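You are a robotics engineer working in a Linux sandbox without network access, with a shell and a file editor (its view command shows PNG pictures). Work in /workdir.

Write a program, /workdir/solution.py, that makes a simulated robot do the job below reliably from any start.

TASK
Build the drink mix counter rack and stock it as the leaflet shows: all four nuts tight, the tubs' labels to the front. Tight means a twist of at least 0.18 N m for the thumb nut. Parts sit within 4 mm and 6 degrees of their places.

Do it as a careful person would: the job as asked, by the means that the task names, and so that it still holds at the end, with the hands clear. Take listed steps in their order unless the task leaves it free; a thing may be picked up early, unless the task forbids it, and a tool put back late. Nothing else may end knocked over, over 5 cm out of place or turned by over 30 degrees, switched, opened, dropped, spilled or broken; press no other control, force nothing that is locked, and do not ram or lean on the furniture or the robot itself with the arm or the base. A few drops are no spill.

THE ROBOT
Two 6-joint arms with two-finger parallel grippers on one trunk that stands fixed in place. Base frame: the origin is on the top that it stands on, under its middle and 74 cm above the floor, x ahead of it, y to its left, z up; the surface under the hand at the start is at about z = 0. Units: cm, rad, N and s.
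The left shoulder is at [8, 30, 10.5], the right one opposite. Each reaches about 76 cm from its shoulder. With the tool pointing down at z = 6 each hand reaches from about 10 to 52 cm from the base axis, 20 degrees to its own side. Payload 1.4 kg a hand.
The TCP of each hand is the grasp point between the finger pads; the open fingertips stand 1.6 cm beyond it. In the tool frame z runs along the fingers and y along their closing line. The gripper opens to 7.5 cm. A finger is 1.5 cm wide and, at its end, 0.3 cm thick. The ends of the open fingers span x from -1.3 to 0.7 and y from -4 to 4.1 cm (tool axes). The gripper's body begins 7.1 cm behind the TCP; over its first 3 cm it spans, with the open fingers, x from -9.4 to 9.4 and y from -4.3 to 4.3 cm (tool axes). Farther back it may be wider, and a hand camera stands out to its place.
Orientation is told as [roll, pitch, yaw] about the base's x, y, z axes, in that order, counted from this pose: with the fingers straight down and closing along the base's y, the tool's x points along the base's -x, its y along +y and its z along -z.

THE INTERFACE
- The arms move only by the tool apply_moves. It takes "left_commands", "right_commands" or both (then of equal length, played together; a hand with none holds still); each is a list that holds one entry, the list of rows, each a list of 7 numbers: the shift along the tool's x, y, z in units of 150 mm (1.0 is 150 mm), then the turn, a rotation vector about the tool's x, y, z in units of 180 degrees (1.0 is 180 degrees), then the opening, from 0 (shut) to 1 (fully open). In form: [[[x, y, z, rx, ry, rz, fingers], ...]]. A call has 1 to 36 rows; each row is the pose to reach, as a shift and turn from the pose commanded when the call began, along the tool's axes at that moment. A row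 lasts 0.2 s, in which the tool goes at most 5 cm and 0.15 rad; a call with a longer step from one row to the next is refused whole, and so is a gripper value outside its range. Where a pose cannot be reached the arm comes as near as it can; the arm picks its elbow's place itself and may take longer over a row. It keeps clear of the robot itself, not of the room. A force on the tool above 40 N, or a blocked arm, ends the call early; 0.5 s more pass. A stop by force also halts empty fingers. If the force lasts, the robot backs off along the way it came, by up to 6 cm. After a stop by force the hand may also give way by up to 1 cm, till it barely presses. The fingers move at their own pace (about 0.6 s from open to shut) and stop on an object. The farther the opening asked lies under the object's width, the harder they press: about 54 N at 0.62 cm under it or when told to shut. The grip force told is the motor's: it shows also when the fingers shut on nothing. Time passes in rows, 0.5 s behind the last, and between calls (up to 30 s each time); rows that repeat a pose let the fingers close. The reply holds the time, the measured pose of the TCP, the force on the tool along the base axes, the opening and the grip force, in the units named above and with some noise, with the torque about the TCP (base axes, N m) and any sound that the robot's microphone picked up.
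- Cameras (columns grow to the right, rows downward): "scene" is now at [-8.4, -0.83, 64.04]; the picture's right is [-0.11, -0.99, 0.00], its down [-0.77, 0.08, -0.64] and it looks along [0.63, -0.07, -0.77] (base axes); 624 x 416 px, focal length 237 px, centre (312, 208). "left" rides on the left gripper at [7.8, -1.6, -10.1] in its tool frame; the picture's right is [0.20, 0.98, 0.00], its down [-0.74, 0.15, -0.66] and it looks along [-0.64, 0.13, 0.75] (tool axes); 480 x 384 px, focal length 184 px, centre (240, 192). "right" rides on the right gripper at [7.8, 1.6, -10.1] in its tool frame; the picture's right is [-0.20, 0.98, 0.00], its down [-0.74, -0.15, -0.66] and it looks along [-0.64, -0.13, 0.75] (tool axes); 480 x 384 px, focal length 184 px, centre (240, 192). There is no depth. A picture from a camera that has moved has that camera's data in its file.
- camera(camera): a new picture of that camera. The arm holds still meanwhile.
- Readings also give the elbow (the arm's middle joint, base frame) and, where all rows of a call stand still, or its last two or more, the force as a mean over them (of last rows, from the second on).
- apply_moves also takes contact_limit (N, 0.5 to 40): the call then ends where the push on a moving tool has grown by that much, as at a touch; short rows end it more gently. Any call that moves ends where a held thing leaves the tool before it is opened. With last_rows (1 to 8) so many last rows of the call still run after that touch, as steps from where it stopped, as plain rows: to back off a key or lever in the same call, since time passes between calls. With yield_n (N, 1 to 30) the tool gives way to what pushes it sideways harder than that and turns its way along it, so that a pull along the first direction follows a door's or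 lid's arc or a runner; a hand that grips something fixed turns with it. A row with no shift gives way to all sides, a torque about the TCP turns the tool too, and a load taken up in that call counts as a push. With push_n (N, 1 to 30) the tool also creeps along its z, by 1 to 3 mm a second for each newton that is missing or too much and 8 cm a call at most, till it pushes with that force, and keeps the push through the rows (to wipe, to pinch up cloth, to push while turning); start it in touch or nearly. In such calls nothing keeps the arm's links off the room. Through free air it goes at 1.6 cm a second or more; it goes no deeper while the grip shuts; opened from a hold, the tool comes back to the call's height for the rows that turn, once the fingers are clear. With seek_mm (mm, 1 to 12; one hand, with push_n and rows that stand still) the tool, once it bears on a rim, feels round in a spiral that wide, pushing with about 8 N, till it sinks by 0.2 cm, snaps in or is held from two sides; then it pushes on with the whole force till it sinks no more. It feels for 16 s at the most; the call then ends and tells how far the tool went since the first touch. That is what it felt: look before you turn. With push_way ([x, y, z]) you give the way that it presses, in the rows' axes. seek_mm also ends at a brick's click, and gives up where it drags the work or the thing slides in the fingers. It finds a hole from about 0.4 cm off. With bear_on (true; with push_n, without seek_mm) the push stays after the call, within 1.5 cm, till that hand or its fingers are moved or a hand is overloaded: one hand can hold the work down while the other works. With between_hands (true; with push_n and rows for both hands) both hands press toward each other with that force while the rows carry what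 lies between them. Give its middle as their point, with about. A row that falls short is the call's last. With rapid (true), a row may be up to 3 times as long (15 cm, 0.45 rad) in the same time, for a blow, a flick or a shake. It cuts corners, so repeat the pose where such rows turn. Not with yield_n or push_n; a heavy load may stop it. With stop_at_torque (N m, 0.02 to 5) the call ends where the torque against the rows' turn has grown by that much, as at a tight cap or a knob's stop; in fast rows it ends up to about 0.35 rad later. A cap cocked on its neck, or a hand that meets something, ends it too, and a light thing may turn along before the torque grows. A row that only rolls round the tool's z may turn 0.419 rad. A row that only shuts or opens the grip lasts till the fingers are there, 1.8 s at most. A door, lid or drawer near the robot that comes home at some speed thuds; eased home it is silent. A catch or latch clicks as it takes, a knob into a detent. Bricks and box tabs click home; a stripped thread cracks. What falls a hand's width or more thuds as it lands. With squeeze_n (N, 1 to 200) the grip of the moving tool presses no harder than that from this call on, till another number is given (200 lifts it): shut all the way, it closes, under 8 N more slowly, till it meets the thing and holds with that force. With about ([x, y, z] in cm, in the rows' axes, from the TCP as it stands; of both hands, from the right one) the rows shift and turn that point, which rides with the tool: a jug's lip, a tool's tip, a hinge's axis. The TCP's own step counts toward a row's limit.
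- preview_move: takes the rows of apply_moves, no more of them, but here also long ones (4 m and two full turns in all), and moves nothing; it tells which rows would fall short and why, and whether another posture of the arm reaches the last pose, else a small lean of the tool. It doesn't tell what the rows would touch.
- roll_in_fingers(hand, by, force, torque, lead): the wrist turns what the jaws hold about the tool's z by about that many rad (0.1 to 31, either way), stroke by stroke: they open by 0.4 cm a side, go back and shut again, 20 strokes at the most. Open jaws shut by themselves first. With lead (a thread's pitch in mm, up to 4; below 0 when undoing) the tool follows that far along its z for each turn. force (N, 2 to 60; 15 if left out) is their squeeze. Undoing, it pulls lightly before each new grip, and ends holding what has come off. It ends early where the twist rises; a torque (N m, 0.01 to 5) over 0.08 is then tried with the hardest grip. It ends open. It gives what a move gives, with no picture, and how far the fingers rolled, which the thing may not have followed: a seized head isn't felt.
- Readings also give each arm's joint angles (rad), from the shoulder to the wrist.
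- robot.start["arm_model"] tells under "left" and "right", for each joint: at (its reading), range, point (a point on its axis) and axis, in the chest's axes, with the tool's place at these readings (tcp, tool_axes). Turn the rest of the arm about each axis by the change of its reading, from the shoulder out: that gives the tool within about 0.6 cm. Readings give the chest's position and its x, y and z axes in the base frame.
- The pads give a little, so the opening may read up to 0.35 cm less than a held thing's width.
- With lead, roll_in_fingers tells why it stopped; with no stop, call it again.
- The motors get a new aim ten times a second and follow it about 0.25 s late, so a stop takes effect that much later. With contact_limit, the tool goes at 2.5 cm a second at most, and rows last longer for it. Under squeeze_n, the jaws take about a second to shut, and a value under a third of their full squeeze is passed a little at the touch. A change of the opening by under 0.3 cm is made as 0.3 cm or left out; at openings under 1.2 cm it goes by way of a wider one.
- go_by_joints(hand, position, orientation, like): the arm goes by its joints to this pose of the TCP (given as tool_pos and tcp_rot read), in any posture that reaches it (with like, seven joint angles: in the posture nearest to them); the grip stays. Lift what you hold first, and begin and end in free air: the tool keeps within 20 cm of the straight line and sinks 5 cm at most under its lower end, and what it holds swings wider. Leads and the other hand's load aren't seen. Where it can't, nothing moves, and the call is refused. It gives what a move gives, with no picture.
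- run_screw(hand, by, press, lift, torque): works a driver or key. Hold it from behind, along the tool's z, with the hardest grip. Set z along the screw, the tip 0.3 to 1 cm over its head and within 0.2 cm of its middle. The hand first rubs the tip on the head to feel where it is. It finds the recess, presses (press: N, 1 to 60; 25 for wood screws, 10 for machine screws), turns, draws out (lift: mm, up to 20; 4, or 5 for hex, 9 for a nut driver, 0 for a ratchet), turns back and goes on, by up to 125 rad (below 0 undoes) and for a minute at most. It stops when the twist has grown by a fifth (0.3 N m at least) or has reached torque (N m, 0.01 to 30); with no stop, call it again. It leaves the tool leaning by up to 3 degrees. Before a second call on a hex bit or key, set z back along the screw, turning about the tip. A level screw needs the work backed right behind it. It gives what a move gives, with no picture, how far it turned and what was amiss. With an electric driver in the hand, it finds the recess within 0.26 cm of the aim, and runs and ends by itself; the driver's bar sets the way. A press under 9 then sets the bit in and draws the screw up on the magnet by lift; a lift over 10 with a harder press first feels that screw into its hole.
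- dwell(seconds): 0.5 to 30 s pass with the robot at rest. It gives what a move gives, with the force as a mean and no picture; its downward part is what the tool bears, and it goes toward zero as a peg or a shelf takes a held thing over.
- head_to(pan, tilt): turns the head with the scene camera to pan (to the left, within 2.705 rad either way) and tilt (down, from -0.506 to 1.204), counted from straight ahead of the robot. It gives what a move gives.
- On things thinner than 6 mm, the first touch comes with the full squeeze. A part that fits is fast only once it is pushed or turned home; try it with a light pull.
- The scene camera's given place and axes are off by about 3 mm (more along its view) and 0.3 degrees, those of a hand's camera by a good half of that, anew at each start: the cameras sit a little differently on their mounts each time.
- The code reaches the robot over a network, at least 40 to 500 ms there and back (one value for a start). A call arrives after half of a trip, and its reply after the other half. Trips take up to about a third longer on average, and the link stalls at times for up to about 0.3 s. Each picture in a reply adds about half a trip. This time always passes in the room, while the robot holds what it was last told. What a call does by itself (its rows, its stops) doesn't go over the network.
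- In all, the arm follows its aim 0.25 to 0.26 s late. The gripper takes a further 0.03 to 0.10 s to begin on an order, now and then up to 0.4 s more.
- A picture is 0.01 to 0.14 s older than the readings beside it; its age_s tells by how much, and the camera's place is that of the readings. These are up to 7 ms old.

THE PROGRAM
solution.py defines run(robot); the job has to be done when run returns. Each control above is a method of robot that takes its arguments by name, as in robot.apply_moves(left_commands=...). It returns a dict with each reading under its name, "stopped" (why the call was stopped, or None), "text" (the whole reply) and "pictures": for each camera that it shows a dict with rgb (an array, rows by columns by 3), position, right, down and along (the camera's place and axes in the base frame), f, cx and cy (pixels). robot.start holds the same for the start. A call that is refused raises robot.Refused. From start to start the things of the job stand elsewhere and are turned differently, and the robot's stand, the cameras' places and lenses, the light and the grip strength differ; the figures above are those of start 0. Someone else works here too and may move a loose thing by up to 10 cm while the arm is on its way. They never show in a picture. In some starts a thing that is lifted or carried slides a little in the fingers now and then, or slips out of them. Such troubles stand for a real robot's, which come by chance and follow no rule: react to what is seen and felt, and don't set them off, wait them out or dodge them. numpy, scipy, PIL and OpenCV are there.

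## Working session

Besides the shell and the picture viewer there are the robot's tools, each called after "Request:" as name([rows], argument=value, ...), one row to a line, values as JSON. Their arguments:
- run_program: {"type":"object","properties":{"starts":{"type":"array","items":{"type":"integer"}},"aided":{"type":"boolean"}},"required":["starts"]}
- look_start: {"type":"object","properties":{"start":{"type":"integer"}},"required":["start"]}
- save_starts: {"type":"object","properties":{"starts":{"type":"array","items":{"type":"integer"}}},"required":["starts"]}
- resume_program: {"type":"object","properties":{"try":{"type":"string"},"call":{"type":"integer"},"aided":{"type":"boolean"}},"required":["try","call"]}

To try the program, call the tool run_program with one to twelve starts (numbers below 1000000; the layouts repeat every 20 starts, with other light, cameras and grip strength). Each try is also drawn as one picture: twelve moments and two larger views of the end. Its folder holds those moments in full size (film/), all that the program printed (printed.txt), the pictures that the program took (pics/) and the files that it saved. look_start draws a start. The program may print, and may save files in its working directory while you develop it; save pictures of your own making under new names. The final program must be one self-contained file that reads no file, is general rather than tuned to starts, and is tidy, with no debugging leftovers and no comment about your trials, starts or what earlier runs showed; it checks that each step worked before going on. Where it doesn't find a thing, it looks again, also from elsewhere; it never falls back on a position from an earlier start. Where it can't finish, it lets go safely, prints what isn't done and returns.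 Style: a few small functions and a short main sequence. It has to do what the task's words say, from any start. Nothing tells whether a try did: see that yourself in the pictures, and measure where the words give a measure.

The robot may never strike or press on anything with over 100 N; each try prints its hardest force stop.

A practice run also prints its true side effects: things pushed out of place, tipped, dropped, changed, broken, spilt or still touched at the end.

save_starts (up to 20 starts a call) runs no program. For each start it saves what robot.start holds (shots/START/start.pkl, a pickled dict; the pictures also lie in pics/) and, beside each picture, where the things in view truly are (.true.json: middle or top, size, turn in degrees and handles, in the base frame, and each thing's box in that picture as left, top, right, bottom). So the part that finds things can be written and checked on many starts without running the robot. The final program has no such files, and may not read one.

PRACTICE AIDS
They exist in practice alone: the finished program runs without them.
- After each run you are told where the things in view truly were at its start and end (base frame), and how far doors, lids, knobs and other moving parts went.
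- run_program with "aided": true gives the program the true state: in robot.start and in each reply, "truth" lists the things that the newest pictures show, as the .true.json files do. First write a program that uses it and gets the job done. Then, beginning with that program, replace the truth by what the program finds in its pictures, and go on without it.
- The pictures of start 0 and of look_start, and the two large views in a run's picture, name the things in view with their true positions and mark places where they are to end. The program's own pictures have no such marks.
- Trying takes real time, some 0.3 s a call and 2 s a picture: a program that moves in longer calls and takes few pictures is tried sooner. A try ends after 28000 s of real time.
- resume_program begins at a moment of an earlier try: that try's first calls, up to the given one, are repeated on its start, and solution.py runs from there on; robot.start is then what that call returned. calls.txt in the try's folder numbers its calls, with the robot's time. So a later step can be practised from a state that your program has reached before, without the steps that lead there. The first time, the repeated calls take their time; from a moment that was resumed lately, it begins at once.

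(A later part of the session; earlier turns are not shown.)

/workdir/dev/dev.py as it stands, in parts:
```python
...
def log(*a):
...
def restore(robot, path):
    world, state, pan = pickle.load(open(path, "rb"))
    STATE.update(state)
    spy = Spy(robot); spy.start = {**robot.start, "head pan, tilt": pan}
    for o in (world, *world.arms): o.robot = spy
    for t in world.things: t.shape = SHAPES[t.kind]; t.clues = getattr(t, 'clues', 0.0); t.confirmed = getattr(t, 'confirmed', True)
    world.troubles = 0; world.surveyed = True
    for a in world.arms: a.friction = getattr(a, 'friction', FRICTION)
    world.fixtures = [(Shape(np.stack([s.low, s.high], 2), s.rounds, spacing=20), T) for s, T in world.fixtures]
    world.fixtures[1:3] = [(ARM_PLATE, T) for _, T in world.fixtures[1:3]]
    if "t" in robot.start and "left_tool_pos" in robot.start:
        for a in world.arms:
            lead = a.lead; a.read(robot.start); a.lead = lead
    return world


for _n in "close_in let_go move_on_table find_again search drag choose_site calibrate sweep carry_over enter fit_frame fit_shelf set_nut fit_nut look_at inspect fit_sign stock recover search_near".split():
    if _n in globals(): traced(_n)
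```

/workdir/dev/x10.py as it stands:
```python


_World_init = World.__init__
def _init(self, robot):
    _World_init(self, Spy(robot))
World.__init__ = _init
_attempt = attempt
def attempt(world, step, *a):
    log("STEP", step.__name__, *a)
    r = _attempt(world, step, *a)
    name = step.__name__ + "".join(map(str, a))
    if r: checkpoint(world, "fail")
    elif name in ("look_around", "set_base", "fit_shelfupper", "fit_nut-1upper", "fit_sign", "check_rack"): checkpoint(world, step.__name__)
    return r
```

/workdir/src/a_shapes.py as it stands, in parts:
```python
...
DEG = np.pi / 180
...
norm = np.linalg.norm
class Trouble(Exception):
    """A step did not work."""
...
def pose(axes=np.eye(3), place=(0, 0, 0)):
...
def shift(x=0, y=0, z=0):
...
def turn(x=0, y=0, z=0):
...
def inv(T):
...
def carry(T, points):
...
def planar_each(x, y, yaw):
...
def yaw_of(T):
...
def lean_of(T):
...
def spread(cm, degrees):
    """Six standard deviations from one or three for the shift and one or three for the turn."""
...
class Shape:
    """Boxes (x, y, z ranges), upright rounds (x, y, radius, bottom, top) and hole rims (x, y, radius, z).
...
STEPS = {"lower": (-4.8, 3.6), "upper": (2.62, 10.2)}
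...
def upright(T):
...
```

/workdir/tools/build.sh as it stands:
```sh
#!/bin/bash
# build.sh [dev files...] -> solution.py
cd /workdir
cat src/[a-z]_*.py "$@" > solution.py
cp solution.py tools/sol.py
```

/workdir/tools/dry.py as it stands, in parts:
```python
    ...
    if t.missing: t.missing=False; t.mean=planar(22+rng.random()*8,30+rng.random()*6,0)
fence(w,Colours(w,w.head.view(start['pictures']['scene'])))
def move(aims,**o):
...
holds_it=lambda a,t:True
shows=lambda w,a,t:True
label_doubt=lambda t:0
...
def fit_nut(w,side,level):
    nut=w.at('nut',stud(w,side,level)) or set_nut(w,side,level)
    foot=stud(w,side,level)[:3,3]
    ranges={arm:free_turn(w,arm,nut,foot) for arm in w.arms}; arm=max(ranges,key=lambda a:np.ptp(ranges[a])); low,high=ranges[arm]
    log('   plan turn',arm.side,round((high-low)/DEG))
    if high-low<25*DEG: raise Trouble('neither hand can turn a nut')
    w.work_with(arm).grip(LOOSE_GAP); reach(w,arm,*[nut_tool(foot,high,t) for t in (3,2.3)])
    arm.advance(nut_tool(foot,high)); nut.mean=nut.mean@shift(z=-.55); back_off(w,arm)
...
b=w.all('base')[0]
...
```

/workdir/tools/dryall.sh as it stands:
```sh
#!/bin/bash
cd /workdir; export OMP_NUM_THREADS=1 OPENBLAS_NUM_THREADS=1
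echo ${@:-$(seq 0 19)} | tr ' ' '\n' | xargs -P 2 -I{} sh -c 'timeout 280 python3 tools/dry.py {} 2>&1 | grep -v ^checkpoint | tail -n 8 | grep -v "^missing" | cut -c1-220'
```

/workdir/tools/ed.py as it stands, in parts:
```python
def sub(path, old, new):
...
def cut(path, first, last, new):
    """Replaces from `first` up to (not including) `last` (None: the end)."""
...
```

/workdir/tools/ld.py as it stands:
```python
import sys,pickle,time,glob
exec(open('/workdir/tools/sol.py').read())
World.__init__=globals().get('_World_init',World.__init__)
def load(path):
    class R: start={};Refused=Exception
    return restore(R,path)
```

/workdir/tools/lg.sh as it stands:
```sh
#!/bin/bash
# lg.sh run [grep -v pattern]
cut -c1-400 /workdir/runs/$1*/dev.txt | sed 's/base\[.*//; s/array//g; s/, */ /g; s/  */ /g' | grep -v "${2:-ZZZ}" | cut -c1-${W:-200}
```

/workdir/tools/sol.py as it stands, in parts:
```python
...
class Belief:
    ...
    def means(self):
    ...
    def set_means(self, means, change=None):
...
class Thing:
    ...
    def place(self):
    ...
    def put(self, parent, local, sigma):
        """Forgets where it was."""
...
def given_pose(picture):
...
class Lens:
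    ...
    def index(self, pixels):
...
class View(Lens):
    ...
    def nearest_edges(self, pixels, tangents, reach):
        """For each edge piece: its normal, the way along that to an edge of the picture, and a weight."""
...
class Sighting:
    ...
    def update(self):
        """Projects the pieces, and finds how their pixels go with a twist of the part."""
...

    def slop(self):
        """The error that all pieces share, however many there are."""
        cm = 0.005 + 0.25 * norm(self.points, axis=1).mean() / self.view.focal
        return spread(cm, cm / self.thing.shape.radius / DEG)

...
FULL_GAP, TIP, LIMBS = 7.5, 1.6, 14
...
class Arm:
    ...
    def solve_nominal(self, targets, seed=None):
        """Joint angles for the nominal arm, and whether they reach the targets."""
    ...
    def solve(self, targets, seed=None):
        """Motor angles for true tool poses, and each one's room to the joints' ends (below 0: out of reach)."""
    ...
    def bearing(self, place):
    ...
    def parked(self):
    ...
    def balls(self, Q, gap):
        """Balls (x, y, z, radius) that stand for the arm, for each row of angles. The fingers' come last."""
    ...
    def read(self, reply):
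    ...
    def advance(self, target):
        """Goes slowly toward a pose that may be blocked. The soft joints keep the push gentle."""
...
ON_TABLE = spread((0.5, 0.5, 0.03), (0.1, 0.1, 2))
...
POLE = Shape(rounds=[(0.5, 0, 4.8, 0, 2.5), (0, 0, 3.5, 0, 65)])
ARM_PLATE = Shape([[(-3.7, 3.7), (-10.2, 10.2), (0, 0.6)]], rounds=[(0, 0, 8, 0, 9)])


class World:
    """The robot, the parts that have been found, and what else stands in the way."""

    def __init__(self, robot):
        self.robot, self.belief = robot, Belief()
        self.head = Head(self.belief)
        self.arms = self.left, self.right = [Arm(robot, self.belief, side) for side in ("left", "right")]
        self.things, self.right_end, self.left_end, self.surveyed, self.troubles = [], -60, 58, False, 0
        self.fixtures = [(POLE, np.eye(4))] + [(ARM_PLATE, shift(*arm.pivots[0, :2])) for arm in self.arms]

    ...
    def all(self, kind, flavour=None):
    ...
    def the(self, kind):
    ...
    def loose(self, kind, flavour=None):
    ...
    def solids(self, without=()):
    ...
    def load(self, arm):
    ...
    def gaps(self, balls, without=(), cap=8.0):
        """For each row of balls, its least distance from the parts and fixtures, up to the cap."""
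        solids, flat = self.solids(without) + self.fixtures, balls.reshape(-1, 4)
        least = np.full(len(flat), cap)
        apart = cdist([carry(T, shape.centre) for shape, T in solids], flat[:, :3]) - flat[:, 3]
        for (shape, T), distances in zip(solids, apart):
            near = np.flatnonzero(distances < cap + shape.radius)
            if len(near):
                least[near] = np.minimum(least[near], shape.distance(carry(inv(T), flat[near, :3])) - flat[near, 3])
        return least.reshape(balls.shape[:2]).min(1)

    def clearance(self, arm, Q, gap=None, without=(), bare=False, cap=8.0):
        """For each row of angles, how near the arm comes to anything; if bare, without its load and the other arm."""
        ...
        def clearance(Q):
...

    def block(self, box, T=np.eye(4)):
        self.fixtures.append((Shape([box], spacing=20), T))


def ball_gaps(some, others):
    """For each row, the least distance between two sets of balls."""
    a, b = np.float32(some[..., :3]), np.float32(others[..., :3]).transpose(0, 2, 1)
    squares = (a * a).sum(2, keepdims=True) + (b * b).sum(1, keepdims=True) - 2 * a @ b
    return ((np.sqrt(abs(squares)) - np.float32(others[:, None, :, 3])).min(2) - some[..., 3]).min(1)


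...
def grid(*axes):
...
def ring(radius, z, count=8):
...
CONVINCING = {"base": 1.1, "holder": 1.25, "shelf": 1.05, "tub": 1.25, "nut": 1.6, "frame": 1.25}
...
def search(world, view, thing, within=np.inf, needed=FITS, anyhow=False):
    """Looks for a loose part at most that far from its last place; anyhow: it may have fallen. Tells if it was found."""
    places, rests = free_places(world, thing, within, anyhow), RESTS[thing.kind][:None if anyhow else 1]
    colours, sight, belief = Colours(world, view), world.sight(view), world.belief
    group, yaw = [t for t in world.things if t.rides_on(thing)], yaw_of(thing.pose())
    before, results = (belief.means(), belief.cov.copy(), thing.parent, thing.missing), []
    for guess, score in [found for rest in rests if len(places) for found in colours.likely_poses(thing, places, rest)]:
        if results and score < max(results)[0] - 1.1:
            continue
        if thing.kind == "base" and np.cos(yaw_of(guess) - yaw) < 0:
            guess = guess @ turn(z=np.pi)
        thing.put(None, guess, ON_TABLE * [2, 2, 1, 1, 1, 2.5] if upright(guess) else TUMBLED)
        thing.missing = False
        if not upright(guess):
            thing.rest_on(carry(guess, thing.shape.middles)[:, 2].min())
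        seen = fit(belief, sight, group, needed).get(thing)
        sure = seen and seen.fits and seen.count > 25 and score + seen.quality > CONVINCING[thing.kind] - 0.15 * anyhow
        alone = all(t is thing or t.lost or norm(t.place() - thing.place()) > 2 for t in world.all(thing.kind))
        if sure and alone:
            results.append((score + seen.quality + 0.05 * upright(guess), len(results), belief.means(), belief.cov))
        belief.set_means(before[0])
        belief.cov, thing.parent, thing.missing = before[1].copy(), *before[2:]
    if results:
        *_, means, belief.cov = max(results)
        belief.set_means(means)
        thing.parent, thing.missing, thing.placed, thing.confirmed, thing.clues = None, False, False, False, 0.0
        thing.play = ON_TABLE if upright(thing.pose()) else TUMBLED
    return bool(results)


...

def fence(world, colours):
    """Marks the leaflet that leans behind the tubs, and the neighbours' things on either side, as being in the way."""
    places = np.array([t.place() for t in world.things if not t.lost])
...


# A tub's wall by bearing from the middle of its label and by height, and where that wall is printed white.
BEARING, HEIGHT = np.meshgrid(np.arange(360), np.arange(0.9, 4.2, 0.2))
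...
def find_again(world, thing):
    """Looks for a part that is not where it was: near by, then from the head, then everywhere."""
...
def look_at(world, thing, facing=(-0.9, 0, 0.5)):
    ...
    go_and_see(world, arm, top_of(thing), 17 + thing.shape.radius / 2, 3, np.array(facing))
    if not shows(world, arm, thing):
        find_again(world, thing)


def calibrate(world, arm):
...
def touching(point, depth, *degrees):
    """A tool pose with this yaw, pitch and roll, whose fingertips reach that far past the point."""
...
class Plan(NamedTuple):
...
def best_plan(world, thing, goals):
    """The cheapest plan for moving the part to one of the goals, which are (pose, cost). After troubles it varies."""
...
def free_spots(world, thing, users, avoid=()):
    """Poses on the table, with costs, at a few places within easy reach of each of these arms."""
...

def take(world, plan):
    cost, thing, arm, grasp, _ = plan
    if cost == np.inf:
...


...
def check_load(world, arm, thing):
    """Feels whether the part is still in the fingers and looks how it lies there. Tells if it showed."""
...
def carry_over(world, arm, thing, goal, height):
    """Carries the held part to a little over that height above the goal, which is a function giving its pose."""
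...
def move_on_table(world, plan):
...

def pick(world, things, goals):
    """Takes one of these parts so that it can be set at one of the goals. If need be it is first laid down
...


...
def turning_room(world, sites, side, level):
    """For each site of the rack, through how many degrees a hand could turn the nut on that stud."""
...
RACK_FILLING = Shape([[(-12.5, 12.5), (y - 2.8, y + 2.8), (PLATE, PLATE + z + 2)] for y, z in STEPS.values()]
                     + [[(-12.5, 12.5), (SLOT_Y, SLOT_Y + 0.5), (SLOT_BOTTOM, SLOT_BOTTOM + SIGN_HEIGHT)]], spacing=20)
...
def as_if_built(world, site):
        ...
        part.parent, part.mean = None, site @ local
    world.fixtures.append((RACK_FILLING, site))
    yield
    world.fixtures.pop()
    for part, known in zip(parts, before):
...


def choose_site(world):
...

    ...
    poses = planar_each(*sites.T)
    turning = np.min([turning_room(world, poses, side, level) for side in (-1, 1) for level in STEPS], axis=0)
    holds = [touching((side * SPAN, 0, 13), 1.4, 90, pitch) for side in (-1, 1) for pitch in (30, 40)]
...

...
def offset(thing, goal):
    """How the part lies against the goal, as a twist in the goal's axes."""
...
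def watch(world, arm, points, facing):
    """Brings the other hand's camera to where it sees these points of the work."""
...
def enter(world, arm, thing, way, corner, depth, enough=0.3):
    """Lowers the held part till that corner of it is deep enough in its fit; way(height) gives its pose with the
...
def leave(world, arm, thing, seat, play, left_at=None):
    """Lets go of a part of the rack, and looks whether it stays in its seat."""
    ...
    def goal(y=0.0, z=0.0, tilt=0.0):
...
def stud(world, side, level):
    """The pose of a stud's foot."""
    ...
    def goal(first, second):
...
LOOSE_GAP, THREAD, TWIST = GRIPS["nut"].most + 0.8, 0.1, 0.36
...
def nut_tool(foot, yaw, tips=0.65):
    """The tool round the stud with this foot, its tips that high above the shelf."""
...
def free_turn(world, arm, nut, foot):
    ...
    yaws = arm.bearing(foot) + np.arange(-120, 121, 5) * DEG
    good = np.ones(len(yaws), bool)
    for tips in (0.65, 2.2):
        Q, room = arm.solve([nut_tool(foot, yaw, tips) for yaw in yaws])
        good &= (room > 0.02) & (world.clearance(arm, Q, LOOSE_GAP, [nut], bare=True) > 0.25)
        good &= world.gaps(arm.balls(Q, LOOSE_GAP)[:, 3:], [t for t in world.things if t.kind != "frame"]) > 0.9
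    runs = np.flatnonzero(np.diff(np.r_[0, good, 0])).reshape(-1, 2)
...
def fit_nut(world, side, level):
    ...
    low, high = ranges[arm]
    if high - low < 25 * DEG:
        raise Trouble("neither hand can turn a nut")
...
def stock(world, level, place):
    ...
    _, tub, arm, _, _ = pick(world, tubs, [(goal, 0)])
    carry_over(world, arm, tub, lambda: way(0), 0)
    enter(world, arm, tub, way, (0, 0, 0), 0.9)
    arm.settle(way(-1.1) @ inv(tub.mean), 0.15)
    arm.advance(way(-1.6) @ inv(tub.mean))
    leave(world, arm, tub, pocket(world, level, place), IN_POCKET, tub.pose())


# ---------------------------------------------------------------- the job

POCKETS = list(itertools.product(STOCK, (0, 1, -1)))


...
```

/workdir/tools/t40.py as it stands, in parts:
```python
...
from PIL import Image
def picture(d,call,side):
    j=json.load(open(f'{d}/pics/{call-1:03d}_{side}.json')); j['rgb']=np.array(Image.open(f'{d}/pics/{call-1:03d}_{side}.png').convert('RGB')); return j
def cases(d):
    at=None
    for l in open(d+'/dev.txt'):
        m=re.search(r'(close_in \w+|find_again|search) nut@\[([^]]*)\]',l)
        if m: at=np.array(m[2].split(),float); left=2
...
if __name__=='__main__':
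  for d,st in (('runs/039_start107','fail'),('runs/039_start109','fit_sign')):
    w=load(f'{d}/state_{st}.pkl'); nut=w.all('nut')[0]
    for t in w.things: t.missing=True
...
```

```bash
cd /workdir; python3 - <<'EOF'
exec(open('tools/ed.py').read())
cut('tools/t40.py','def picture(','def cases(','''def picture(d,call,side):
    calls=[int(l.split()[0]) for l in open(d+'/calls.txt') if l.strip().endswith('camera')]
    files=sorted((f for f in glob.glob(d+'/pics/*.png') if '/000_' not in f),key=lambda f:int(os.path.basename(f).split('_')[0]))
    f=files[calls.index(call)]; assert side in f
    j=json.load(open(f[:-3]+'json')); j['rgb']=np.array(Image.open(f).convert('RGB')); return j
''')
EOF
python3 tools/t40.py 2>&1 | tail -50
```

```text
41 r true   0  4.9 0.94 1.0   0 |  2.5 0.87 1.0  31 |  0.4 0.57 0.8  82 |  0.8 0.66 0.8  87 |  0.4 0.64 1.0 170 
43 r true   0  3.6 0.94 0.3   0 |  0.0 0.60 0.6  29 |  0.0 0.00 0.0   0 |  0.0 0.00 0.0   0 |  0.0 0.00 0.0   0 
57 r true   0  5.1 1.00 1.0   0 |  0.8 0.74 1.0  33 |  0.5 0.57 0.8  83 |  0.0 0.00 0.0   0 |  1.4 0.62 1.0 178 
59 r true   0  4.3 0.98 1.0   0 |  1.3 0.73 0.9  35 |  0.0 0.00 0.0   0 |  0.0 0.00 0.0   0 |  0.0 0.00 0.0   0 
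405 l true   0  5.2 0.98 1.0   0 |  3.7 1.00 1.0  46 |  0.8 0.55 0.9  82 |  0.0 0.00 0.0   0 |  0.4 0.60 1.0 176 
407 l true   0  4.7 0.98 0.9   0 |  1.8 0.69 0.7  37 |  0.7 0.57 0.9  88 |  0.6 0.60 0.7  90 |  0.0 0.00 0.0   0 
496 l true   0  5.1 0.95 0.9   0 |  1.1 0.56 0.8  45 |  0.4 0.56 1.0  87 |  0.0 0.00 0.0   0 |  0.0 0.00 0.0   0 
498 l true   0  4.3 0.95 0.8   0 |  0.7 0.55 0.9  36 |  0.0 0.00 0.0   0 |  0.0 0.00 0.0   0 |  0.0 0.00 0.0   0 
630 r true   7  1.6 0.68 0.3   0 |  0.0 0.00 0.0   0 |  0.4 0.63 0.4  73 |  0.0 0.00 0.0   0 |  6.5 0.98 0.4 179 <<
632 r true   7  0.0 0.00 0.0   0 |  0.0 0.00 0.0   0 |  0.0 0.00 0.0   0 |  0.0 0.00 0.0   0 |  0.0 0.00 0.0   0 
650 r true 180  1.7 0.87 1.0   0 |  0.0 0.00 0.0   0 |  0.1 0.59 0.9  96 |  0.0 0.00 0.0   0 |  5.8 0.91 0.7 179 
652 r true 180  0.4 0.72 1.0   0 |  0.0 0.57 0.7  44 |  0.0 0.00 0.0   0 |  0.0 0.00 0.0   0 |  5.6 0.95 0.4 179 
734 r true 180  3.0 0.96 0.6   0 |  0.0 0.00 0.0   0 |  1.9 0.62 0.6 100 |  0.0 0.00 0.0   0 |  7.0 0.97 0.7 177 
736 r true 180  0.0 0.00 0.0   0 |  0.0 0.00 0.0   0 |  0.0 0.00 0.0   0 |  0.0 0.00 0.0   0 |  6.1 0.97 0.7 178 
818 r true 172  4.4 0.91 0.7   0 |  2.4 0.66 0.4  41 |  3.0 0.61 0.7  91 |  2.3 0.61 0.8  95 |  6.3 0.86 0.6 177 
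820 r true 172  2.5 0.94 0.5   0 |  2.7 0.81 0.4   6 |  0.0 0.00 0.0   0 |  0.0 0.00 0.0   0 |  6.5 0.92 0.5 178 
901 l true 180  0.0 0.00 0.0   0 |  0.0 0.00 0.0   0 |  0.0 0.00 0.0   0 |  0.0 0.00 0.0   0 |  5.9 0.93 0.7 180 
910 r true 180  1.1 0.85 0.9   0 |  1.2 0.66 0.9  39 |  0.6 0.57 0.9  91 |  0.0 0.00 0.0   0 |  5.3 0.91 0.7 180 
912 r true 180  0.0 0.00 0.0   0 |  0.0 0.00 0.0   0 |  0.0 0.00 0.0   0 |  0.0 0.00 0.0   0 |  3.7 0.90 0.5 179 
934 r true 180  1.9 0.91 0.8   0 |  1.5 0.70 0.9  41 |  0.6 0.62 0.9  70 |  0.4 0.56 0.8  96 |  5.7 0.94 0.9 179 
936 r true 180  0.6 0.72 0.7   0 |  0.0 0.00 0.0   0 |  0.0 0.00 0.0   0 |  0.0 0.00 0.0   0 |  4.6 0.94 0.5 179 
1039 r true 180  1.4 0.70 0.7   0 |  0.5 0.59 0.7  46 |  0.0 0.00 0.0   0 |  0.0 0.00 0.0   0 |  5.2 0.92 0.3 179 
1041 r true 180  0.0 0.00 0.0   0 |  0.0 0.00 0.0   0 |  0.0 0.00 0.0   0 |  0.0 0.00 0.0   0 |  3.8 0.92 0.6 180 
1044 r true 180  4.4 0.96 0.7   0 |  2.2 0.58 0.5  42 |  0.0 0.00 0.0   0 |  2.0 0.67 0.7  97 |  6.5 0.86 0.7 177 
1046 r true 180  2.9 0.94 0.6   0 |  0.3 0.61 0.4  44 |  0.0 0.00 0.0   0 |  1.4 0.57 0.6 105 |  6.6 0.92 0.7 177 
41 r true   0  5.0 0.98 1.0   0 |  1.8 0.74 1.0  26 |  0.0 0.00 0.0   0 |  0.0 0.00 0.0   0 |  0.0 0.00 0.0   0 
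43 r true   0  5.2 0.98 0.6   0 |  0.7 0.60 0.6  33 |  0.0 0.00 0.0   0 |  0.0 0.00 0.0   0 |  0.0 0.00 0.0   0 
59 r true   0  5.1 0.96 1.0   0 |  1.5 0.65 1.0  30 |  0.6 0.59 0.8  81 |  0.0 0.00 0.0   0 |  0.9 0.60 1.0 178 
346 r true   0  0.0 0.00 0.0   0 |  0.0 0.00 0.0   0 |  0.0 0.00 0.0   0 |  0.0 0.00 0.0   0 |  0.0 0.00 0.0   0 
354 l true   0  5.3 0.98 1.0   0 |  1.5 0.77 1.0  34 |  0.3 0.57 0.9  81 |  0.0 0.00 0.0   0 |  1.5 0.63 1.0 177 
356 l true   0  4.8 0.96 0.6   0 |  0.6 0.56 0.7  38 |  0.0 0.00 0.0   0 |  0.0 0.00 0.0   0 |  0.8 0.67 0.6 178 
373 r true   0  2.5 0.70 0.7   0 |  0.0 0.00 0.0   0 |  0.0 0.00 0.0   0 |  0.0 0.00 0.0   0 |  0.0 0.00 0.0   0 
375 r true   0  0.0 0.00 0.0   0 |  0.0 0.00 0.0   0 |  0.0 0.00 0.0   0 |  0.0 0.00 0.0   0 |  0.0 0.00 0.0   0 
465 l true   0  4.9 0.96 1.0   0 |  2.0 0.78 1.0  31 |  0.0 0.00 0.0   0 |  0.0 0.00 0.0   0 |  0.0 0.00 0.0   0 
467 l true   0  4.4 0.92 0.9   0 |  1.9 0.69 0.9  37 |  0.0 0.00 0.0   0 |  0.1 0.56 0.9 105 |  1.1 0.64 0.9 178 
554 r true  42  1.3 0.57 1.0   0 |  5.6 1.00 1.0  40 |  0.4 0.68 1.0  82 |  0.5 0.56 0.8  95 |  0.0 0.00 0.0   0 
556 r true  42  0.0 0.00 0.0   0 |  4.3 1.00 0.9  44 |  4.5 0.90 0.9  54 |  3.0 0.65 0.9 129 |  0.0 0.00 0.0   0 
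682 l true 180  1.3 0.81 1.0   0 |  2.7 0.83 0.5  33 |  0.2 0.65 0.8  78 |  0.1 0.59 1.0 114 |  4.4 0.84 0.9 179 
684 l true 180  0.0 0.00 0.0   0 |  0.0 0.00 0.0   0 |  0.0 0.00 0.0   0 |  2.1 0.69 0.8 117 |  2.0 0.70 0.6 179 <<
703 l true 180  1.3 0.85 1.0   0 |  0.2 0.64 1.0  34 |  0.5 0.67 0.8  94 |  0.0 0.00 0.0   0 |  2.6 0.79 1.0 178 
705 l true 180  2.2 0.87 0.9   0 |  0.5 0.71 1.0  35 |  0.1 0.65 0.8 100 |  0.0 0.00 0.0   0 |  4.4 0.88 0.9 179 
726 r true  90  0.0 0.00 0.0   0 |  0.0 0.00 0.0   0 |  2.5 0.80 0.8  95 |  2.2 0.75 0.8  95 |  0.0 0.00 0.0   0 
728 r true  90  0.0 0.00 0.0   0 |  0.0 0.00 0.0   0 |  3.8 0.96 0.8  91 |  2.7 0.76 0.9  89 |  0.0 0.00 0.0   0 
```

```bash
cd /workdir; W=260 tools/lg.sh 039_start107 "ZZZ" | awk -F'[[ ]' '$2>=252 && $2<=266' | cut -c1-330; awk -F'[[ ]' '$2>=258 && $2<=263' runs/039_start107/moves.txt | cut -c1-150; W=200 tools/lg.sh 039_start114 "ZZZ" | awk -F'[[ ]' '$2>=266 && $2<=275' | head -12
```

```text
[252 464s] o84 left d0.01 0.05 fit 1289/1289 shelf:187:0.86 shelf[-12.32 31.15 4.7 ] y-92 t0.1/0 
[252 464s] end [ 0.07 -0.03 -0.01 0.12 -0.01 -0.11] True 180
[252 464s] STEP fit_shelf upper
[252 464s] plan 0.93 ('right' 15)
[254 475s] close_in right shelf@[ 30.01 -32.44 0.01]
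[258 486s] o85 right d0.01 0.13 fit 462/462 shelf:149:0.91 shelf[1.51 0.07 0.01] y0 t0.2/0 
[260 488s] o86 right d0.01 0.13 fit 323/323 shelf:142:0.90 shelf[1.51 0.07 0.01] y0 t0.2/0 
[261 489s] CALL apply_moves {} None [0.3 0.3 1.7] [0.05 0.02 0.01] 7.06 {}
[261 489s] TEXT right hand out of reach approached as far as the arm can: row 2 (row 2: the arm would meet the robot's body; short by 0.5 cm and 0.017 rad)
[261 489s] TROUBLE fit_shelf the right hand was stopped: out of reach 
[261 489s] recover
[262 491s] plan 1.15 ('right' 10)
[262 491s] close_in right shelf@[ 30.01 -32.43 0.01]
[265 493s] o87 right d0.01 0.07 fit 427/427 shelf:150:0.93 shelf[1.51 0.07 0.02] y0 t0.2/0 
[259 488s] r n4 at[ 26.16 -32.72   4.21] tilt14.9 cmd-meas[-0.16  0.16 -0.24] dq[ 0.2  0.2  0.4 -0.1  0.1  0.4] F[0.7, -1.2, 1.3] T[0.01, 0.04, 0.06] 
[261 489s] r n6 at[ 26.17 -32.72   3.95] tilt15.0 cmd-meas[ 0.46  0.35 -2.39] dq[ 0.7  3.8  3.1 -6.5 -0.5  0.7] F[0.3, 0.3, 1.7] T[0.05, 0.02, 0.01] g
[262 491s] r n6 at[ 25.09 -32.62   7.95] tilt15.1 cmd-meas[ 0.02 -0.13  0.69] dq[-0.6 -0.5 -1.2  1.3 -0.5 -0.5] F[-0.1, 0.4, -1.0] T[0.0, -0.04, -0.03
[263 492s] r n1 at[ 25.09 -32.62   7.95] tilt15.1 cmd-meas[ 0.07 -0.06  0.34] dq[-0.2 -0.4 -0.5  0.4 -0.3 -0.2] F[-0.2, 1.4, -0.9] T[-0.01, -0.01, -0.
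[266 480s] o89 left d0.01 0.02 fit 925/1060 shelf:135:0.45 shelf:185:0.88 shelf[0.78 0.13 0.08] y0 t0.2/0 
[266 480s] end [ 0. -0.04 0. -0.13 0.12 -0.02] True 180
[266 480s] STEP fit_shelf upper
[266 480s] plan 0.92 ('right' 15)
[268 492s] close_in right shelf@[ 28.78 -47.52 0. ]
[272 501s] o90 right d0.02 0.10 fit 349/349 shelf:197:0.72 shelf[-1.19 0.19 0.02] y-0 t0.2/0 
[272 501s] search shelf@[ 30.81 -48.91 0.02] 13
[272 501s] -> True
[272 501s] o91 right d0.00 0.01 fit 347/347 shelf:197:0.92 shelf[0.3 0.22 0. ] y-0 t0.0/0 
[272 501s] TROUBLE fit_shelf a shelf has been moved 
[272 501s] recover
[272 501s] plan 1.31 ('right' 15)
```

```bash
cd /workdir; W=200 tools/lg.sh 039_start114 "ZZZ" | awk -F'[[ ]' '$2>=272 && $2<=275' | sed -n '8,14p'; cat > /tmp/d1.py <<'EOF'
exec(open('/workdir/tools/t34.py').read().split("if __name__")[0])
w=load('/workdir/runs/039_start114/state_fail.pkl')
t=w.loose('shelf')[0]; a=w.right; print(t.place(),w.right_end)
h=np.array([touching((-3,0,1.1),.8,0,p) for p in range(0,40,5)])
Q,room=a.solve(t.pose()@h); print(room.round(2),w.clearance(a,Q,7.1,[t],bare=True).round(1)); del w.fixtures[4:]; print(w.clearance(a,Q,7.1,[t],bare=True).round(1))
EOF
python3 /tmp/d1.py; python3 tools/mont.py /tmp/m.png 2 0.7 runs/039_start114/o090.jpg runs/039_start114/o092.jpg
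```

```text
[272 501s] close_in right shelf@[ 32.3 -48.88 0. ]
[275 504s] o92 right d0.02 0.06 fit 184/331 shelf:147:0.09 shelf[-2.4 1.32 0. ] y1 t0.0/0 
[275 504s] search shelf@[ 32.3 -48.88 0. ] 13
[275 504s] -> True
[275 504s] o93 right d0.01 0.01 fit 347/347 shelf:163:0.91 shelf[0.95 0.03 0.02] y180 t0.0/0 
[275 504s] TROUBLE fit_shelf a shelf has been moved 
[275 504s] recover
[ 35.65 -50.17   0.02] -54.582827589652666
[-0.45 -0.47 -0.5  -0.54 -0.57 -0.6  -0.64 -0.67] [-1.2 -1.1 -1.1 -1.1 -1.1 -1.1 -1.  -1.1]
[0.4 0.4 0.4 0.4 0.3 0.3 0.3 0.3]
```

View /tmp/m.png

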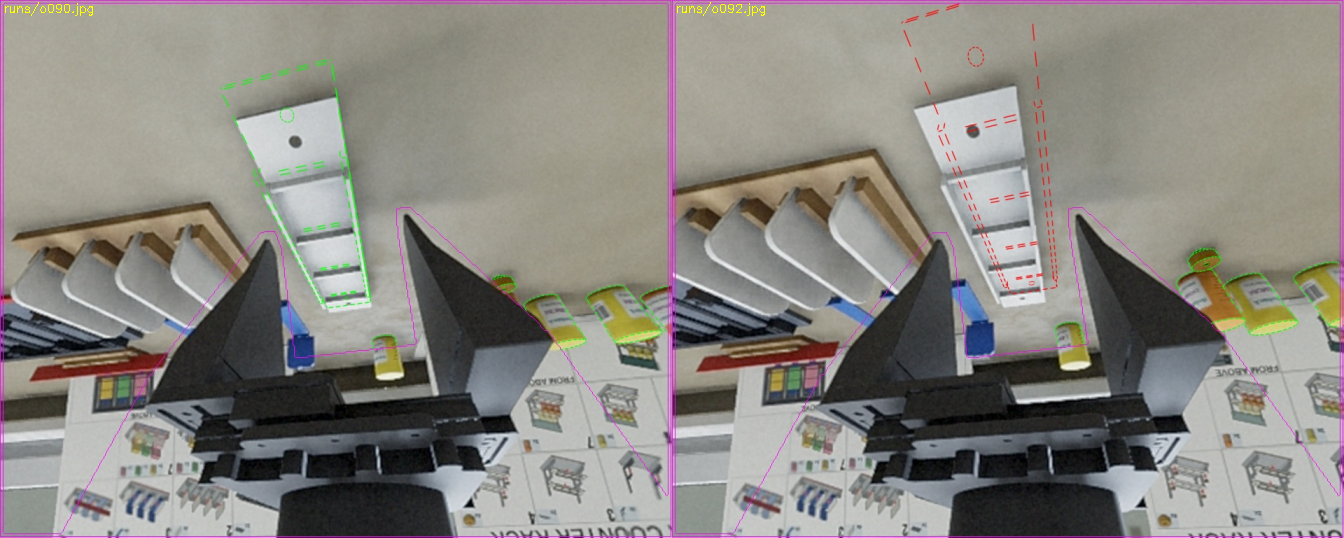

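```bash
cd /workdir; cat > /tmp/e7.py <<'EOF'
exec(open('tools/ed.py').read())
sub('b','''    def slop(self):''','''    def evidence(self):
        """How much strong edge of the picture the part explains, for its size: about 1 if it is right."""
        self.update()
        _, way, weight = self.view.nearest_edges(self.pixels, self.tangents, 1.5)
        lengths = norm(self.tangents, axis=1) * norm(self.points, axis=1) / self.view.focal
        return (weight * np.exp(-4 * way ** 2) - 0.25) @ lengths / self.thing.shape.radius

    def slop(self):''')
sub('e','''        sure = seen and seen.fits and seen.count > 25 and score + seen.quality > CONVINCING[thing.kind] - 0.15 * anyhow
''','''        merit = score + seen.quality + anyhow * seen.evidence() if seen and seen.fits and seen.count > 25 else 0
''')
sub('e','''        if sure and alone:
            results.append((score + seen.quality + 0.05 * upright(guess), len''','''        if alone and merit > CONVINCING[thing.kind] + 0.2 * anyhow:
            results.append((merit + 0.05 * upright(guess), len''')
sub('e','''        if results and score < max(results)[0] - 1.1:''','''        if results and score < max(results)[0] - 1.1 - 2 * anyhow:''')
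cut('e','def fence(',"# A tub's wall by bearing",'''def find_bounds(world, colours):
    """Marks the leaflet that leans behind the tubs, and the neighbours' things on either side, as being in the way."""
    places = np.array([t.place() for t in world.things if not t.lost])
    world.right_end, world.left_end = places[:, 1].min() - 7, max(41, places[:, 1].max() + 7)
    xs, middle = np.arange(44, 62, 0.5), world.the("base").place()[1] + 3
    paleness = colours.at(colours.logs[..., 1:].sum(2), grid(xs, middle + np.arange(-18, 19), [0]))[0].reshape(len(xs), -1)
    foot = xs[np.median(paleness[3:] - paleness[:-3], axis=1).argmax()]
    world.fixtures["leaflet"] = LEAFLET, shift(foot - 1, middle) @ turn(y=22 * DEG)
    world.fence(world.right_end, world.left_end)


''')
sub('g','    fence(world, colours)','    find_bounds(world, colours)')
sub('d','''rounds=[(0, 0, 8, 0, 9)])
''','''rounds=[(0, 0, 8, 0, 9)])
LEAFLET = Shape([[(0, 15), (-24, 26), (0, 35)]], spacing=20)
RIGHT_OF_US = Shape([[(12, 70), (-40, 0), (0, 7)], [(52, 70), (-40, 0), (0, 32)]], spacing=20)
LEFT_OF_US = Shape([[(-5, 60), (3, 40), (0, 13)], [(30, 60), (5, 40), (0, 32)]], spacing=20)
''')
sub('d','''        self.fixtures = [(POLE, np.eye(4))] + [(ARM_PLATE, shift(*arm.pivots[0, :2])) for arm in self.arms]''',
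'''        self.fixtures = {"pole": (POLE, np.eye(4))} | {arm.side: (ARM_PLATE, shift(*arm.pivots[0, :2])) for arm in self.arms}''')
sub('d','self.solids(without) + self.fixtures, balls','[*self.solids(without), *self.fixtures.values()], balls')
cut('d','    def block(self','\n\ndef ball_gaps','''    def fence(self, right, left):
        """Takes it that the neighbours' things begin at these values of y."""
        self.fixtures |= {"right of us": (RIGHT_OF_US, shift(y=right)), "left of us": (LEFT_OF_US, shift(y=left))}
''')
sub('g','''    world.fixtures.append((RACK_FILLING, site))
    yield
    world.fixtures.pop()''','''    world.fixtures["rack"] = RACK_FILLING, site
    yield
    del world.fixtures["rack"]''')
sub('f','''    if not shows(world, arm, thing):
        find_again(world, thing)
        raise Trouble(f"a {thing} was not at its place")
''','''    if thing.kind == "nut" and not thing.parent:
        search(world, world.view(arm), thing, 2, anyhow=True)
    if not shows(world, arm, thing):
        find_again(world, thing)
        raise Trouble(f"a {thing} was not at its place")
''')
sub('f','''def pick(world, things, goals):''','''def make_room(world, thing):
    """For a part that no hand can get at: dares to go nearer to the neighbours' things, and after that sets aside
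    the loose part next to it."""
    y, points = thing.place()[1], carry(thing.pose(), thing.shape.points)
    world.fence(min(world.right_end, y - 8), max(world.left_end, y + 6))
    others = [t for t in world.things if t is not thing and not t.parent and t.kind in ("nut", "tub", "shelf")]
    for other in sorted(others, key=lambda t: cdist([t.place()], points).min())[:3 * (world.troubles > 0)]:
        around = np.concatenate([points + offset for offset in ring(7, 0)])
        plan = best_plan(world, other, free_spots(world, other, world.arms, around))
        if plan.cost < np.inf and cdist([other.place()], points).min() < 14:
            return move_on_table(world, plan)


def pick(world, things, goals):''')
sub('f','''    take(world, plan)
    return plan''','''    if plan.cost == np.inf and not isinstance(plan.thing.parent, Arm):
        make_room(world, plan.thing)
    take(world, plan)
    return plan''')
cut('j','    carry_over(world, arm, tub','    leave(world, arm, tub','''    carry_over(world, arm, tub, lambda: way(0), 0)
    watch(world, arm, carry(goal, np.r_[ring(2.2, 2), ring(2.2, 7)]), -1.5 * goal[:3, 1])
    enter(world, arm, tub, way, (0, 0, 0), 0.9)
    for _ in range(6):
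        arm.advance(way(-1.3) @ inv(tub.mean))
        check_load(world, arm, tub)
        miss = offset(tub, way(-1.3))
        log("   floor", miss / spread(1, 1))
        if norm(miss[:2]) < 0.14 and miss[2] < 0.2 and norm(miss[3:]) < 2 * DEG:
            break
''')
sub('dev/dev.py','''    world.fixtures = [(Shape(np.stack([s.low, s.high], 2), s.rounds, spacing=20), T) for s, T in world.fixtures]
    world.fixtures[1:3] = [(ARM_PLATE, T) for _, T in world.fixtures[1:3]]
''','''    if isinstance(world.fixtures, list): world.fixtures = dict(zip(["pole", "left", "right", "leaflet"], world.fixtures)); world.fence(world.right_end, world.left_end)
''')
sub('tools/dry.py','fence(w,Colours','find_bounds(w,Colours')
sub('tools/dry.py','shows=lambda','search=lambda *a,**k:True\nshows=lambda')
sub('dev/dev.py','recover search_near','recover search_near make_room put_away stands_in_slot')
EOF
python3 /tmp/e7.py; tools/build.sh dev/dev.py dev/x10.py
cat > tools/t41.py <<'EOF'
exec(open('/workdir/tools/t40.py').read().split("if __name__")[0])
for d,st in (('runs/039_start107','fail'),('runs/039_start109','fit_sign')):
    w=load(f'{d}/state_{st}.pkl'); nut=w.all('nut')[0]
    for t in w.things: t.missing=True
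    for call,side,at,tilt in cases(d):
        arm=w.left if side=='left' else w.right; p=picture(d,call,side); arm.gap=3.75
        arm.q=arm.solve_nominal((given_pose(p)@inv(arm.mount))[None])[0][0]; w.other(arm).q=w.other(arm).solve(w.other(arm).parked())[0][0]
        view=arm.view(p); b=w.belief; means,cov=b.means(),b.cov.copy(); nut.put(None,shift(*at),ON_TABLE); t0=time.time()
        r=search(w,view,nut,3,anyhow=True); l=lean_of(nut.pose())/DEG
        print(f'{call}:{tilt:.0f}>'+(f'{l:.0f}' if r else 'no')+('!!' if abs(l-tilt)>20 or not r else ''),end=' ')
        b.set_means(means); b.cov=cov; nut.missing=True
    print(time.time()-t0)
EOF
python3 tools/t41.py; SEED=3 tools/dryall.sh 0 5 10 13
```

```text
41:0>0 43:0>0 57:0>0 59:0>0 78:0>0 80:0>0 303:0>0 305:0>0 405:0>0 407:0>0 496:0>0 498:0>0 630:7>179!! 632:7>no!! 650:180>180 652:180>179 734:180>177 736:180>178 818:172>177 820:172>178 901:180>180 910:180>180 912:180>179 934:180>179 936:180>179 1039:180>179 1041:180>180 1044:180>178 1046:180>177 0.6492300033569336
41:0>0 43:0>0 59:0>0 61:0>0 83:0>0 85:0>0 99:0>0 101:0>0 338:42>41 346:0>no!! 354:0>0 356:0>0 373:0>0 375:0>no!! 465:0>0 467:0>0 554:42>41 556:42>44 682:180>179 684:180>117!! 703:180>178 705:180>179 726:90>95 728:90>91 0.6206822395324707
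   TROUBLE fit_nut neither hand can turn a nut 
  FAIL 0 fit_nut [-1, 'lower'] neither hand can turn a nut
0 cpu 16 rows 427s [18.  0.] -90 semmmmD 70 12.0 3.6 0 True fr fr sh sh nu:90
   5 ['lower', 1] TROUBLE no viewpoint
5 cpu 34 rows 1012s [21. -6.] -101 semmmDD 60 10.0 1.1 0 True fr fr sh sh nu:90 nu:100 nu:55 nu:45 si st st stm st st! stm ch wi
10 cpu 31 rows 921s [21.  3.] -90 semDD 60 15.0 4.7 0 True fr fr sh sh nu:85 nu:75 nu:55 nu:45 si st st stm st st st ch wi
   13 ['lower', -1] TROUBLE no viewpoint
13 cpu 27 rows 882s [21.  6.] -77 semmmD 60 17.0 3.1 0 True fr fr sh sh nu:85 nu:85 nu:45 nu:60 si st st st st st st! ch wi
```

```bash
cd /workdir; cat > /tmp/d1.py <<'EOF'
exec(open('/workdir/tools/t34.py').read().split("if __name__")[0])
w=load('/tmp/dry/state_dry0.pkl'); print(w.the('base').place(), yaw_of(w.the('base').pose())/DEG)
foot=stud(w,-1,'lower')[:3,3]; nut=w.at('nut',stud(w,-1,'lower')); print(foot)
for arm in w.arms:
  yaws = arm.bearing(foot) + np.arange(-120, 121, 10) * DEG; print((yaws/DEG).round())
  for tips in (0.65,2.2):
    Q, room = arm.solve([nut_tool(foot, yaw, tips) for yaw in yaws]); whole=arm.balls(Q,LOOSE_GAP)
    print(' room',room.round(1)); print(' clear',w.clearance(arm, Q, LOOSE_GAP, [nut], bare=True).round(1)); print(' self',(ball_gaps(whole[:, LIMBS - 3::2], whole[:, :5]) - 2.6).round(1))
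    print(' frame',w.gaps(whole[:, 3:], [t for t in w.things if t.kind != "frame"]).round(1))
  break
for x in (-1,0,1):
  print([int(turning_room(w,planar_each(np.array([19+x]),np.array([y]),np.array([-90*DEG])),-1,'lower')[0]) for y in (-3,-1.5,0,1.5,3)])
EOF
python3 /tmp/d1.py | tr -s ' '
```

```text
[18.39 0.35 0. ] -89.74467324434156
[13.82 11.03 4.6 ]
[-188. -178. -168. -158. -148. -138. -128. -118. -108. -98. -88. -78. -68. -58. -48. -38. -28. -18. -8. 2. 12. 22. 32. 42. 52.]
 room [0.4 0.4 0.4 0.4 0.4 0.5 0.5 0.5 0.5 0.5 0.5 0.5 0.5 0.5 0.5 0.5 0.5 0.5 0.5 0.4 0.4 0.4 0.4 0.2 0. ]
 clear [ 0.4 0. -0.2 -0.2 -0. 0.1 -0.3 -0.1 0.6 0.7 0.6 -0.4 -1.2 -1. -1.1 -0.9 -1.4 -1. -0.8 -1. -0.5 -0.9 -1.3 -0.5 -0.4]
 self [6. 6.9 7.5 7.6 7.8 8. 8.3 7.2 6.2 5.4 4.9 4.6 4.6 4.9 5.5 6.3 7.2 8.3 8.2 7.9 7.7 7.5 6.9 5.8 4.4]
 frame [ 0.9 1.3 1.3 1.3 1.3 1.2 1.1 1.1 1.1 0.9 0.8 0.8 0.4 0.1 -0.1 -0.9 -1.4 -0.6 0.2 0.6 -0.2 -0.9 -1.3 -0.5 0.1]
 room [0.3 0.4 0.4 0.4 0.4 0.4 0.4 0.4 0.4 0.4 0.4 0.4 0.4 0.4 0.4 0.4 0.4 0.4 0.4 0.4 0.4 0.4 0.4 0.2 0. ]
 clear [ 0.4 0. -0.1 -0.1 0. 0.1 -0.2 -0.1 0.6 1.1 0.9 0.1 -0.3 -0.4 -0.4 -0.4 -0.4 -0.4 -0.3 -0.4 -0.4 -0.4 -0.4 -0.4 -0.3]
 self [6.4 7.2 7.8 7.9 8.1 8.3 8.5 7.5 6.6 5.8 5.3 5. 5. 5.3 5.9 6.7 7.6 8.6 8.5 8.3 8.2 7.8 7.2 6.1 4.9]
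 frame [ 0.9 1.5 1.7 1.7 1.7 1.7 1.7 1.5 1.3 1.1 1.1 1. 0.6 0.4 0. -0. -0.1 -0. 0.5 0.8 0.3 -0.1 -0. 0. 0.1]
[20, 20, 20, 60, 110]
[40, 40, 70, 110, 110]
[70, 70, 100, 100, 100]
```

```bash
cd /workdir; cat > /tmp/e8.py <<'EOF'
exec(open('tools/ed.py').read())
sub('g','''    turning = np.min([turning_room(world, poses, side, level) for side in (-1, 1) for level in STEPS], axis=0)''',
'''    turning = np.min([turning_room(world, shift(x=worse) @ poses, side, level)
                      for side in (-1, 1) for level, worse in zip(STEPS, (-0.8, 0.3))], axis=0)''')
sub('i','''    good = np.ones(len(yaws), bool)
''','''    good, daring = np.ones(len(yaws), bool), min(0.5, 0.1 * world.troubles)
''')
sub('i','bare=True) > 0.25)','bare=True) > 0.25 - daring)')
sub('i','!= "frame"]) > 0.9','!= "frame"]) > 0.9 - daring')
sub('i','if high - low < 25 * DEG:','if high - low < (30 - 3 * world.troubles) * DEG:')
sub('tools/dry.py','if high-low<25*DEG:','if high-low<(30-3*w.troubles)*DEG:')
EOF
python3 /tmp/e8.py; tools/build.sh dev/dev.py dev/x10.py;  SEED=3 tools/dryall.sh
```

```text
   1 [1] TROUBLE no viewpoint
1 cpu 32 rows 903s [21. -5.] -100 semD 60 13.0 3.1 0 True fr! fr sh sh nu:90 nu:100 nu:45 nu:50 si st st stm st st stm ch wi
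   0 ['lower', -1] TROUBLE no viewpoint
0 cpu 36 rows 952s [19.  0.] -90 semmmmD 60 13.0 2.6 0 True fr fr sh sh nu:85 nu:85 nu:55 nu:55 si st st st st st st! ch wi
2 cpu 38 rows 1005s [19.  0.] -90 semmmDD 70 13.0 2.8 0 True fr fr sh sh nu:100 nu:85 nu:55 nu:55 si st st stm st st stm ch wi
   3 ['lower', -1] TROUBLE no viewpoint
3 cpu 39 rows 964s [20. -1.] -90 semmmmD 70 9.0 3.1 0 True fr fr sh sh nu:85 nu:95 nu:50 nu:55 si st st st st st st! ch wi
4 cpu 28 rows 885s [21. -6.] -100 semmmD 60 13.0 2.6 0 True fr fr sh sh nu:85 nu:100 nu:55 nu:50 si st st st st st st ch wi
   5 ['lower', 1] TROUBLE no viewpoint
5 cpu 36 rows 1012s [21. -6.] -101 semmmDD 60 10.0 1.1 0 True fr fr sh sh nu:90 nu:100 nu:55 nu:45 si st st stm st st! stm ch wi
   6 ['lower'] TROUBLE no viewpoint
   6 ['lower', 0] TROUBLE no viewpoint
6 cpu 29 rows 832s [21.  6.] -80 semmmD 60 13.0 3.0 0 True fr fr sh! sh nu:100 nu:90 nu:50 nu:55 si st st st st! st st ch wi
7 cpu 42 rows 990s [20. -2.] -90 semmmD 60 9.0 3.2 0 True fr fr sh sh nu:80 nu:95 nu:50 nu:55 si st stm stm st stm stm ch wi
8 cpu 32 rows 906s [21. -6.] -99 semmmD 60 13.0 1.5 0 True fr fr sh sh nu:85 nu:100 nu:50 nu:50 si st st st st st st ch wi
9 cpu 38 rows 976s [19. -0.] -89 semmmD 60 9.0 3.3 0 True fr fr sh sh nu:85 nu:95 nu:55 nu:60 si st st stm st st st ch wi
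10 cpu 37 rows 933s [21.  5.] -90 semDD 60 16.0 3.3 0 True fr fr sh sh nu:85 nu:75 nu:60 nu:45 si st st stm st st st ch wi
   11 ['lower', 1] TROUBLE no viewpoint
11 cpu 38 rows 910s [22. -5.] -90 semmmD 60 6.0 2.8 0 True fr fr sh sh nu:75 nu:95 nu:45 nu:55 si st st st st st! st ch wi
12 cpu 34 rows 947s [21. -3.] -89 semmD 60 6.0 4.7 0 True fr fr sh sh nu:75 nu:95 nu:45 nu:60 si st st stm st st st ch wi
   13 ['lower', -1] TROUBLE no viewpoint
13 cpu 27 rows 882s [21.  6.] -77 semmmD 60 17.0 3.1 0 True fr fr sh sh nu:85 nu:85 nu:45 nu:60 si st st st st st st! ch wi
14 cpu 31 rows 938s [19.  0.] -91 semmmmD 70 10.0 2.8 0 True fr fr sh sh nu:85 nu:100 nu:55 nu:55 si st st st st st stm ch wi
16 cpu 30 rows 948s [21.  5.] -89 semmmD 60 20.0 3.1 0 True fr fr sh sh nu:95 nu:75 nu:60 nu:45 si st st stm st st st ch wi
   15 ['lower', 1] TROUBLE no viewpoint
   15 ['lower', -1] TROUBLE no viewpoint
15 cpu 43 rows 939s [20. -3.] -91 semmmmD 60 8.0 2.7 0 True fr fr sh sh nu:80 nu:95 nu:50 nu:55 si st st stm st st! st! ch wi
   17 ['lower', -1] TROUBLE no viewpoint
17 cpu 38 rows 971s [19. -0.] -90 semmmmD 70 13.0 1.9 0 True fr fr sh sh nu:100 nu:100 nu:55 nu:55 si st st stm st st st! ch wi
   18 ['lower', -1] TROUBLE no viewpoint
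18 cpu 39 rows 924s [21. -1.] -90 semmD 60 12.0 4.4 0 True fr fr sh sh nu:80 nu:95 nu:50 nu:55 si st st stm st st st! ch wi
   19 ['lower', -1] TROUBLE no viewpoint
19 cpu 38 rows 981s [21.  1.] -93 semmmD 70 19.0 3.8 0 True fr fr sh sh nu:95 nu:80 nu:55 nu:45 si st st stm st st stm! ch wi
```

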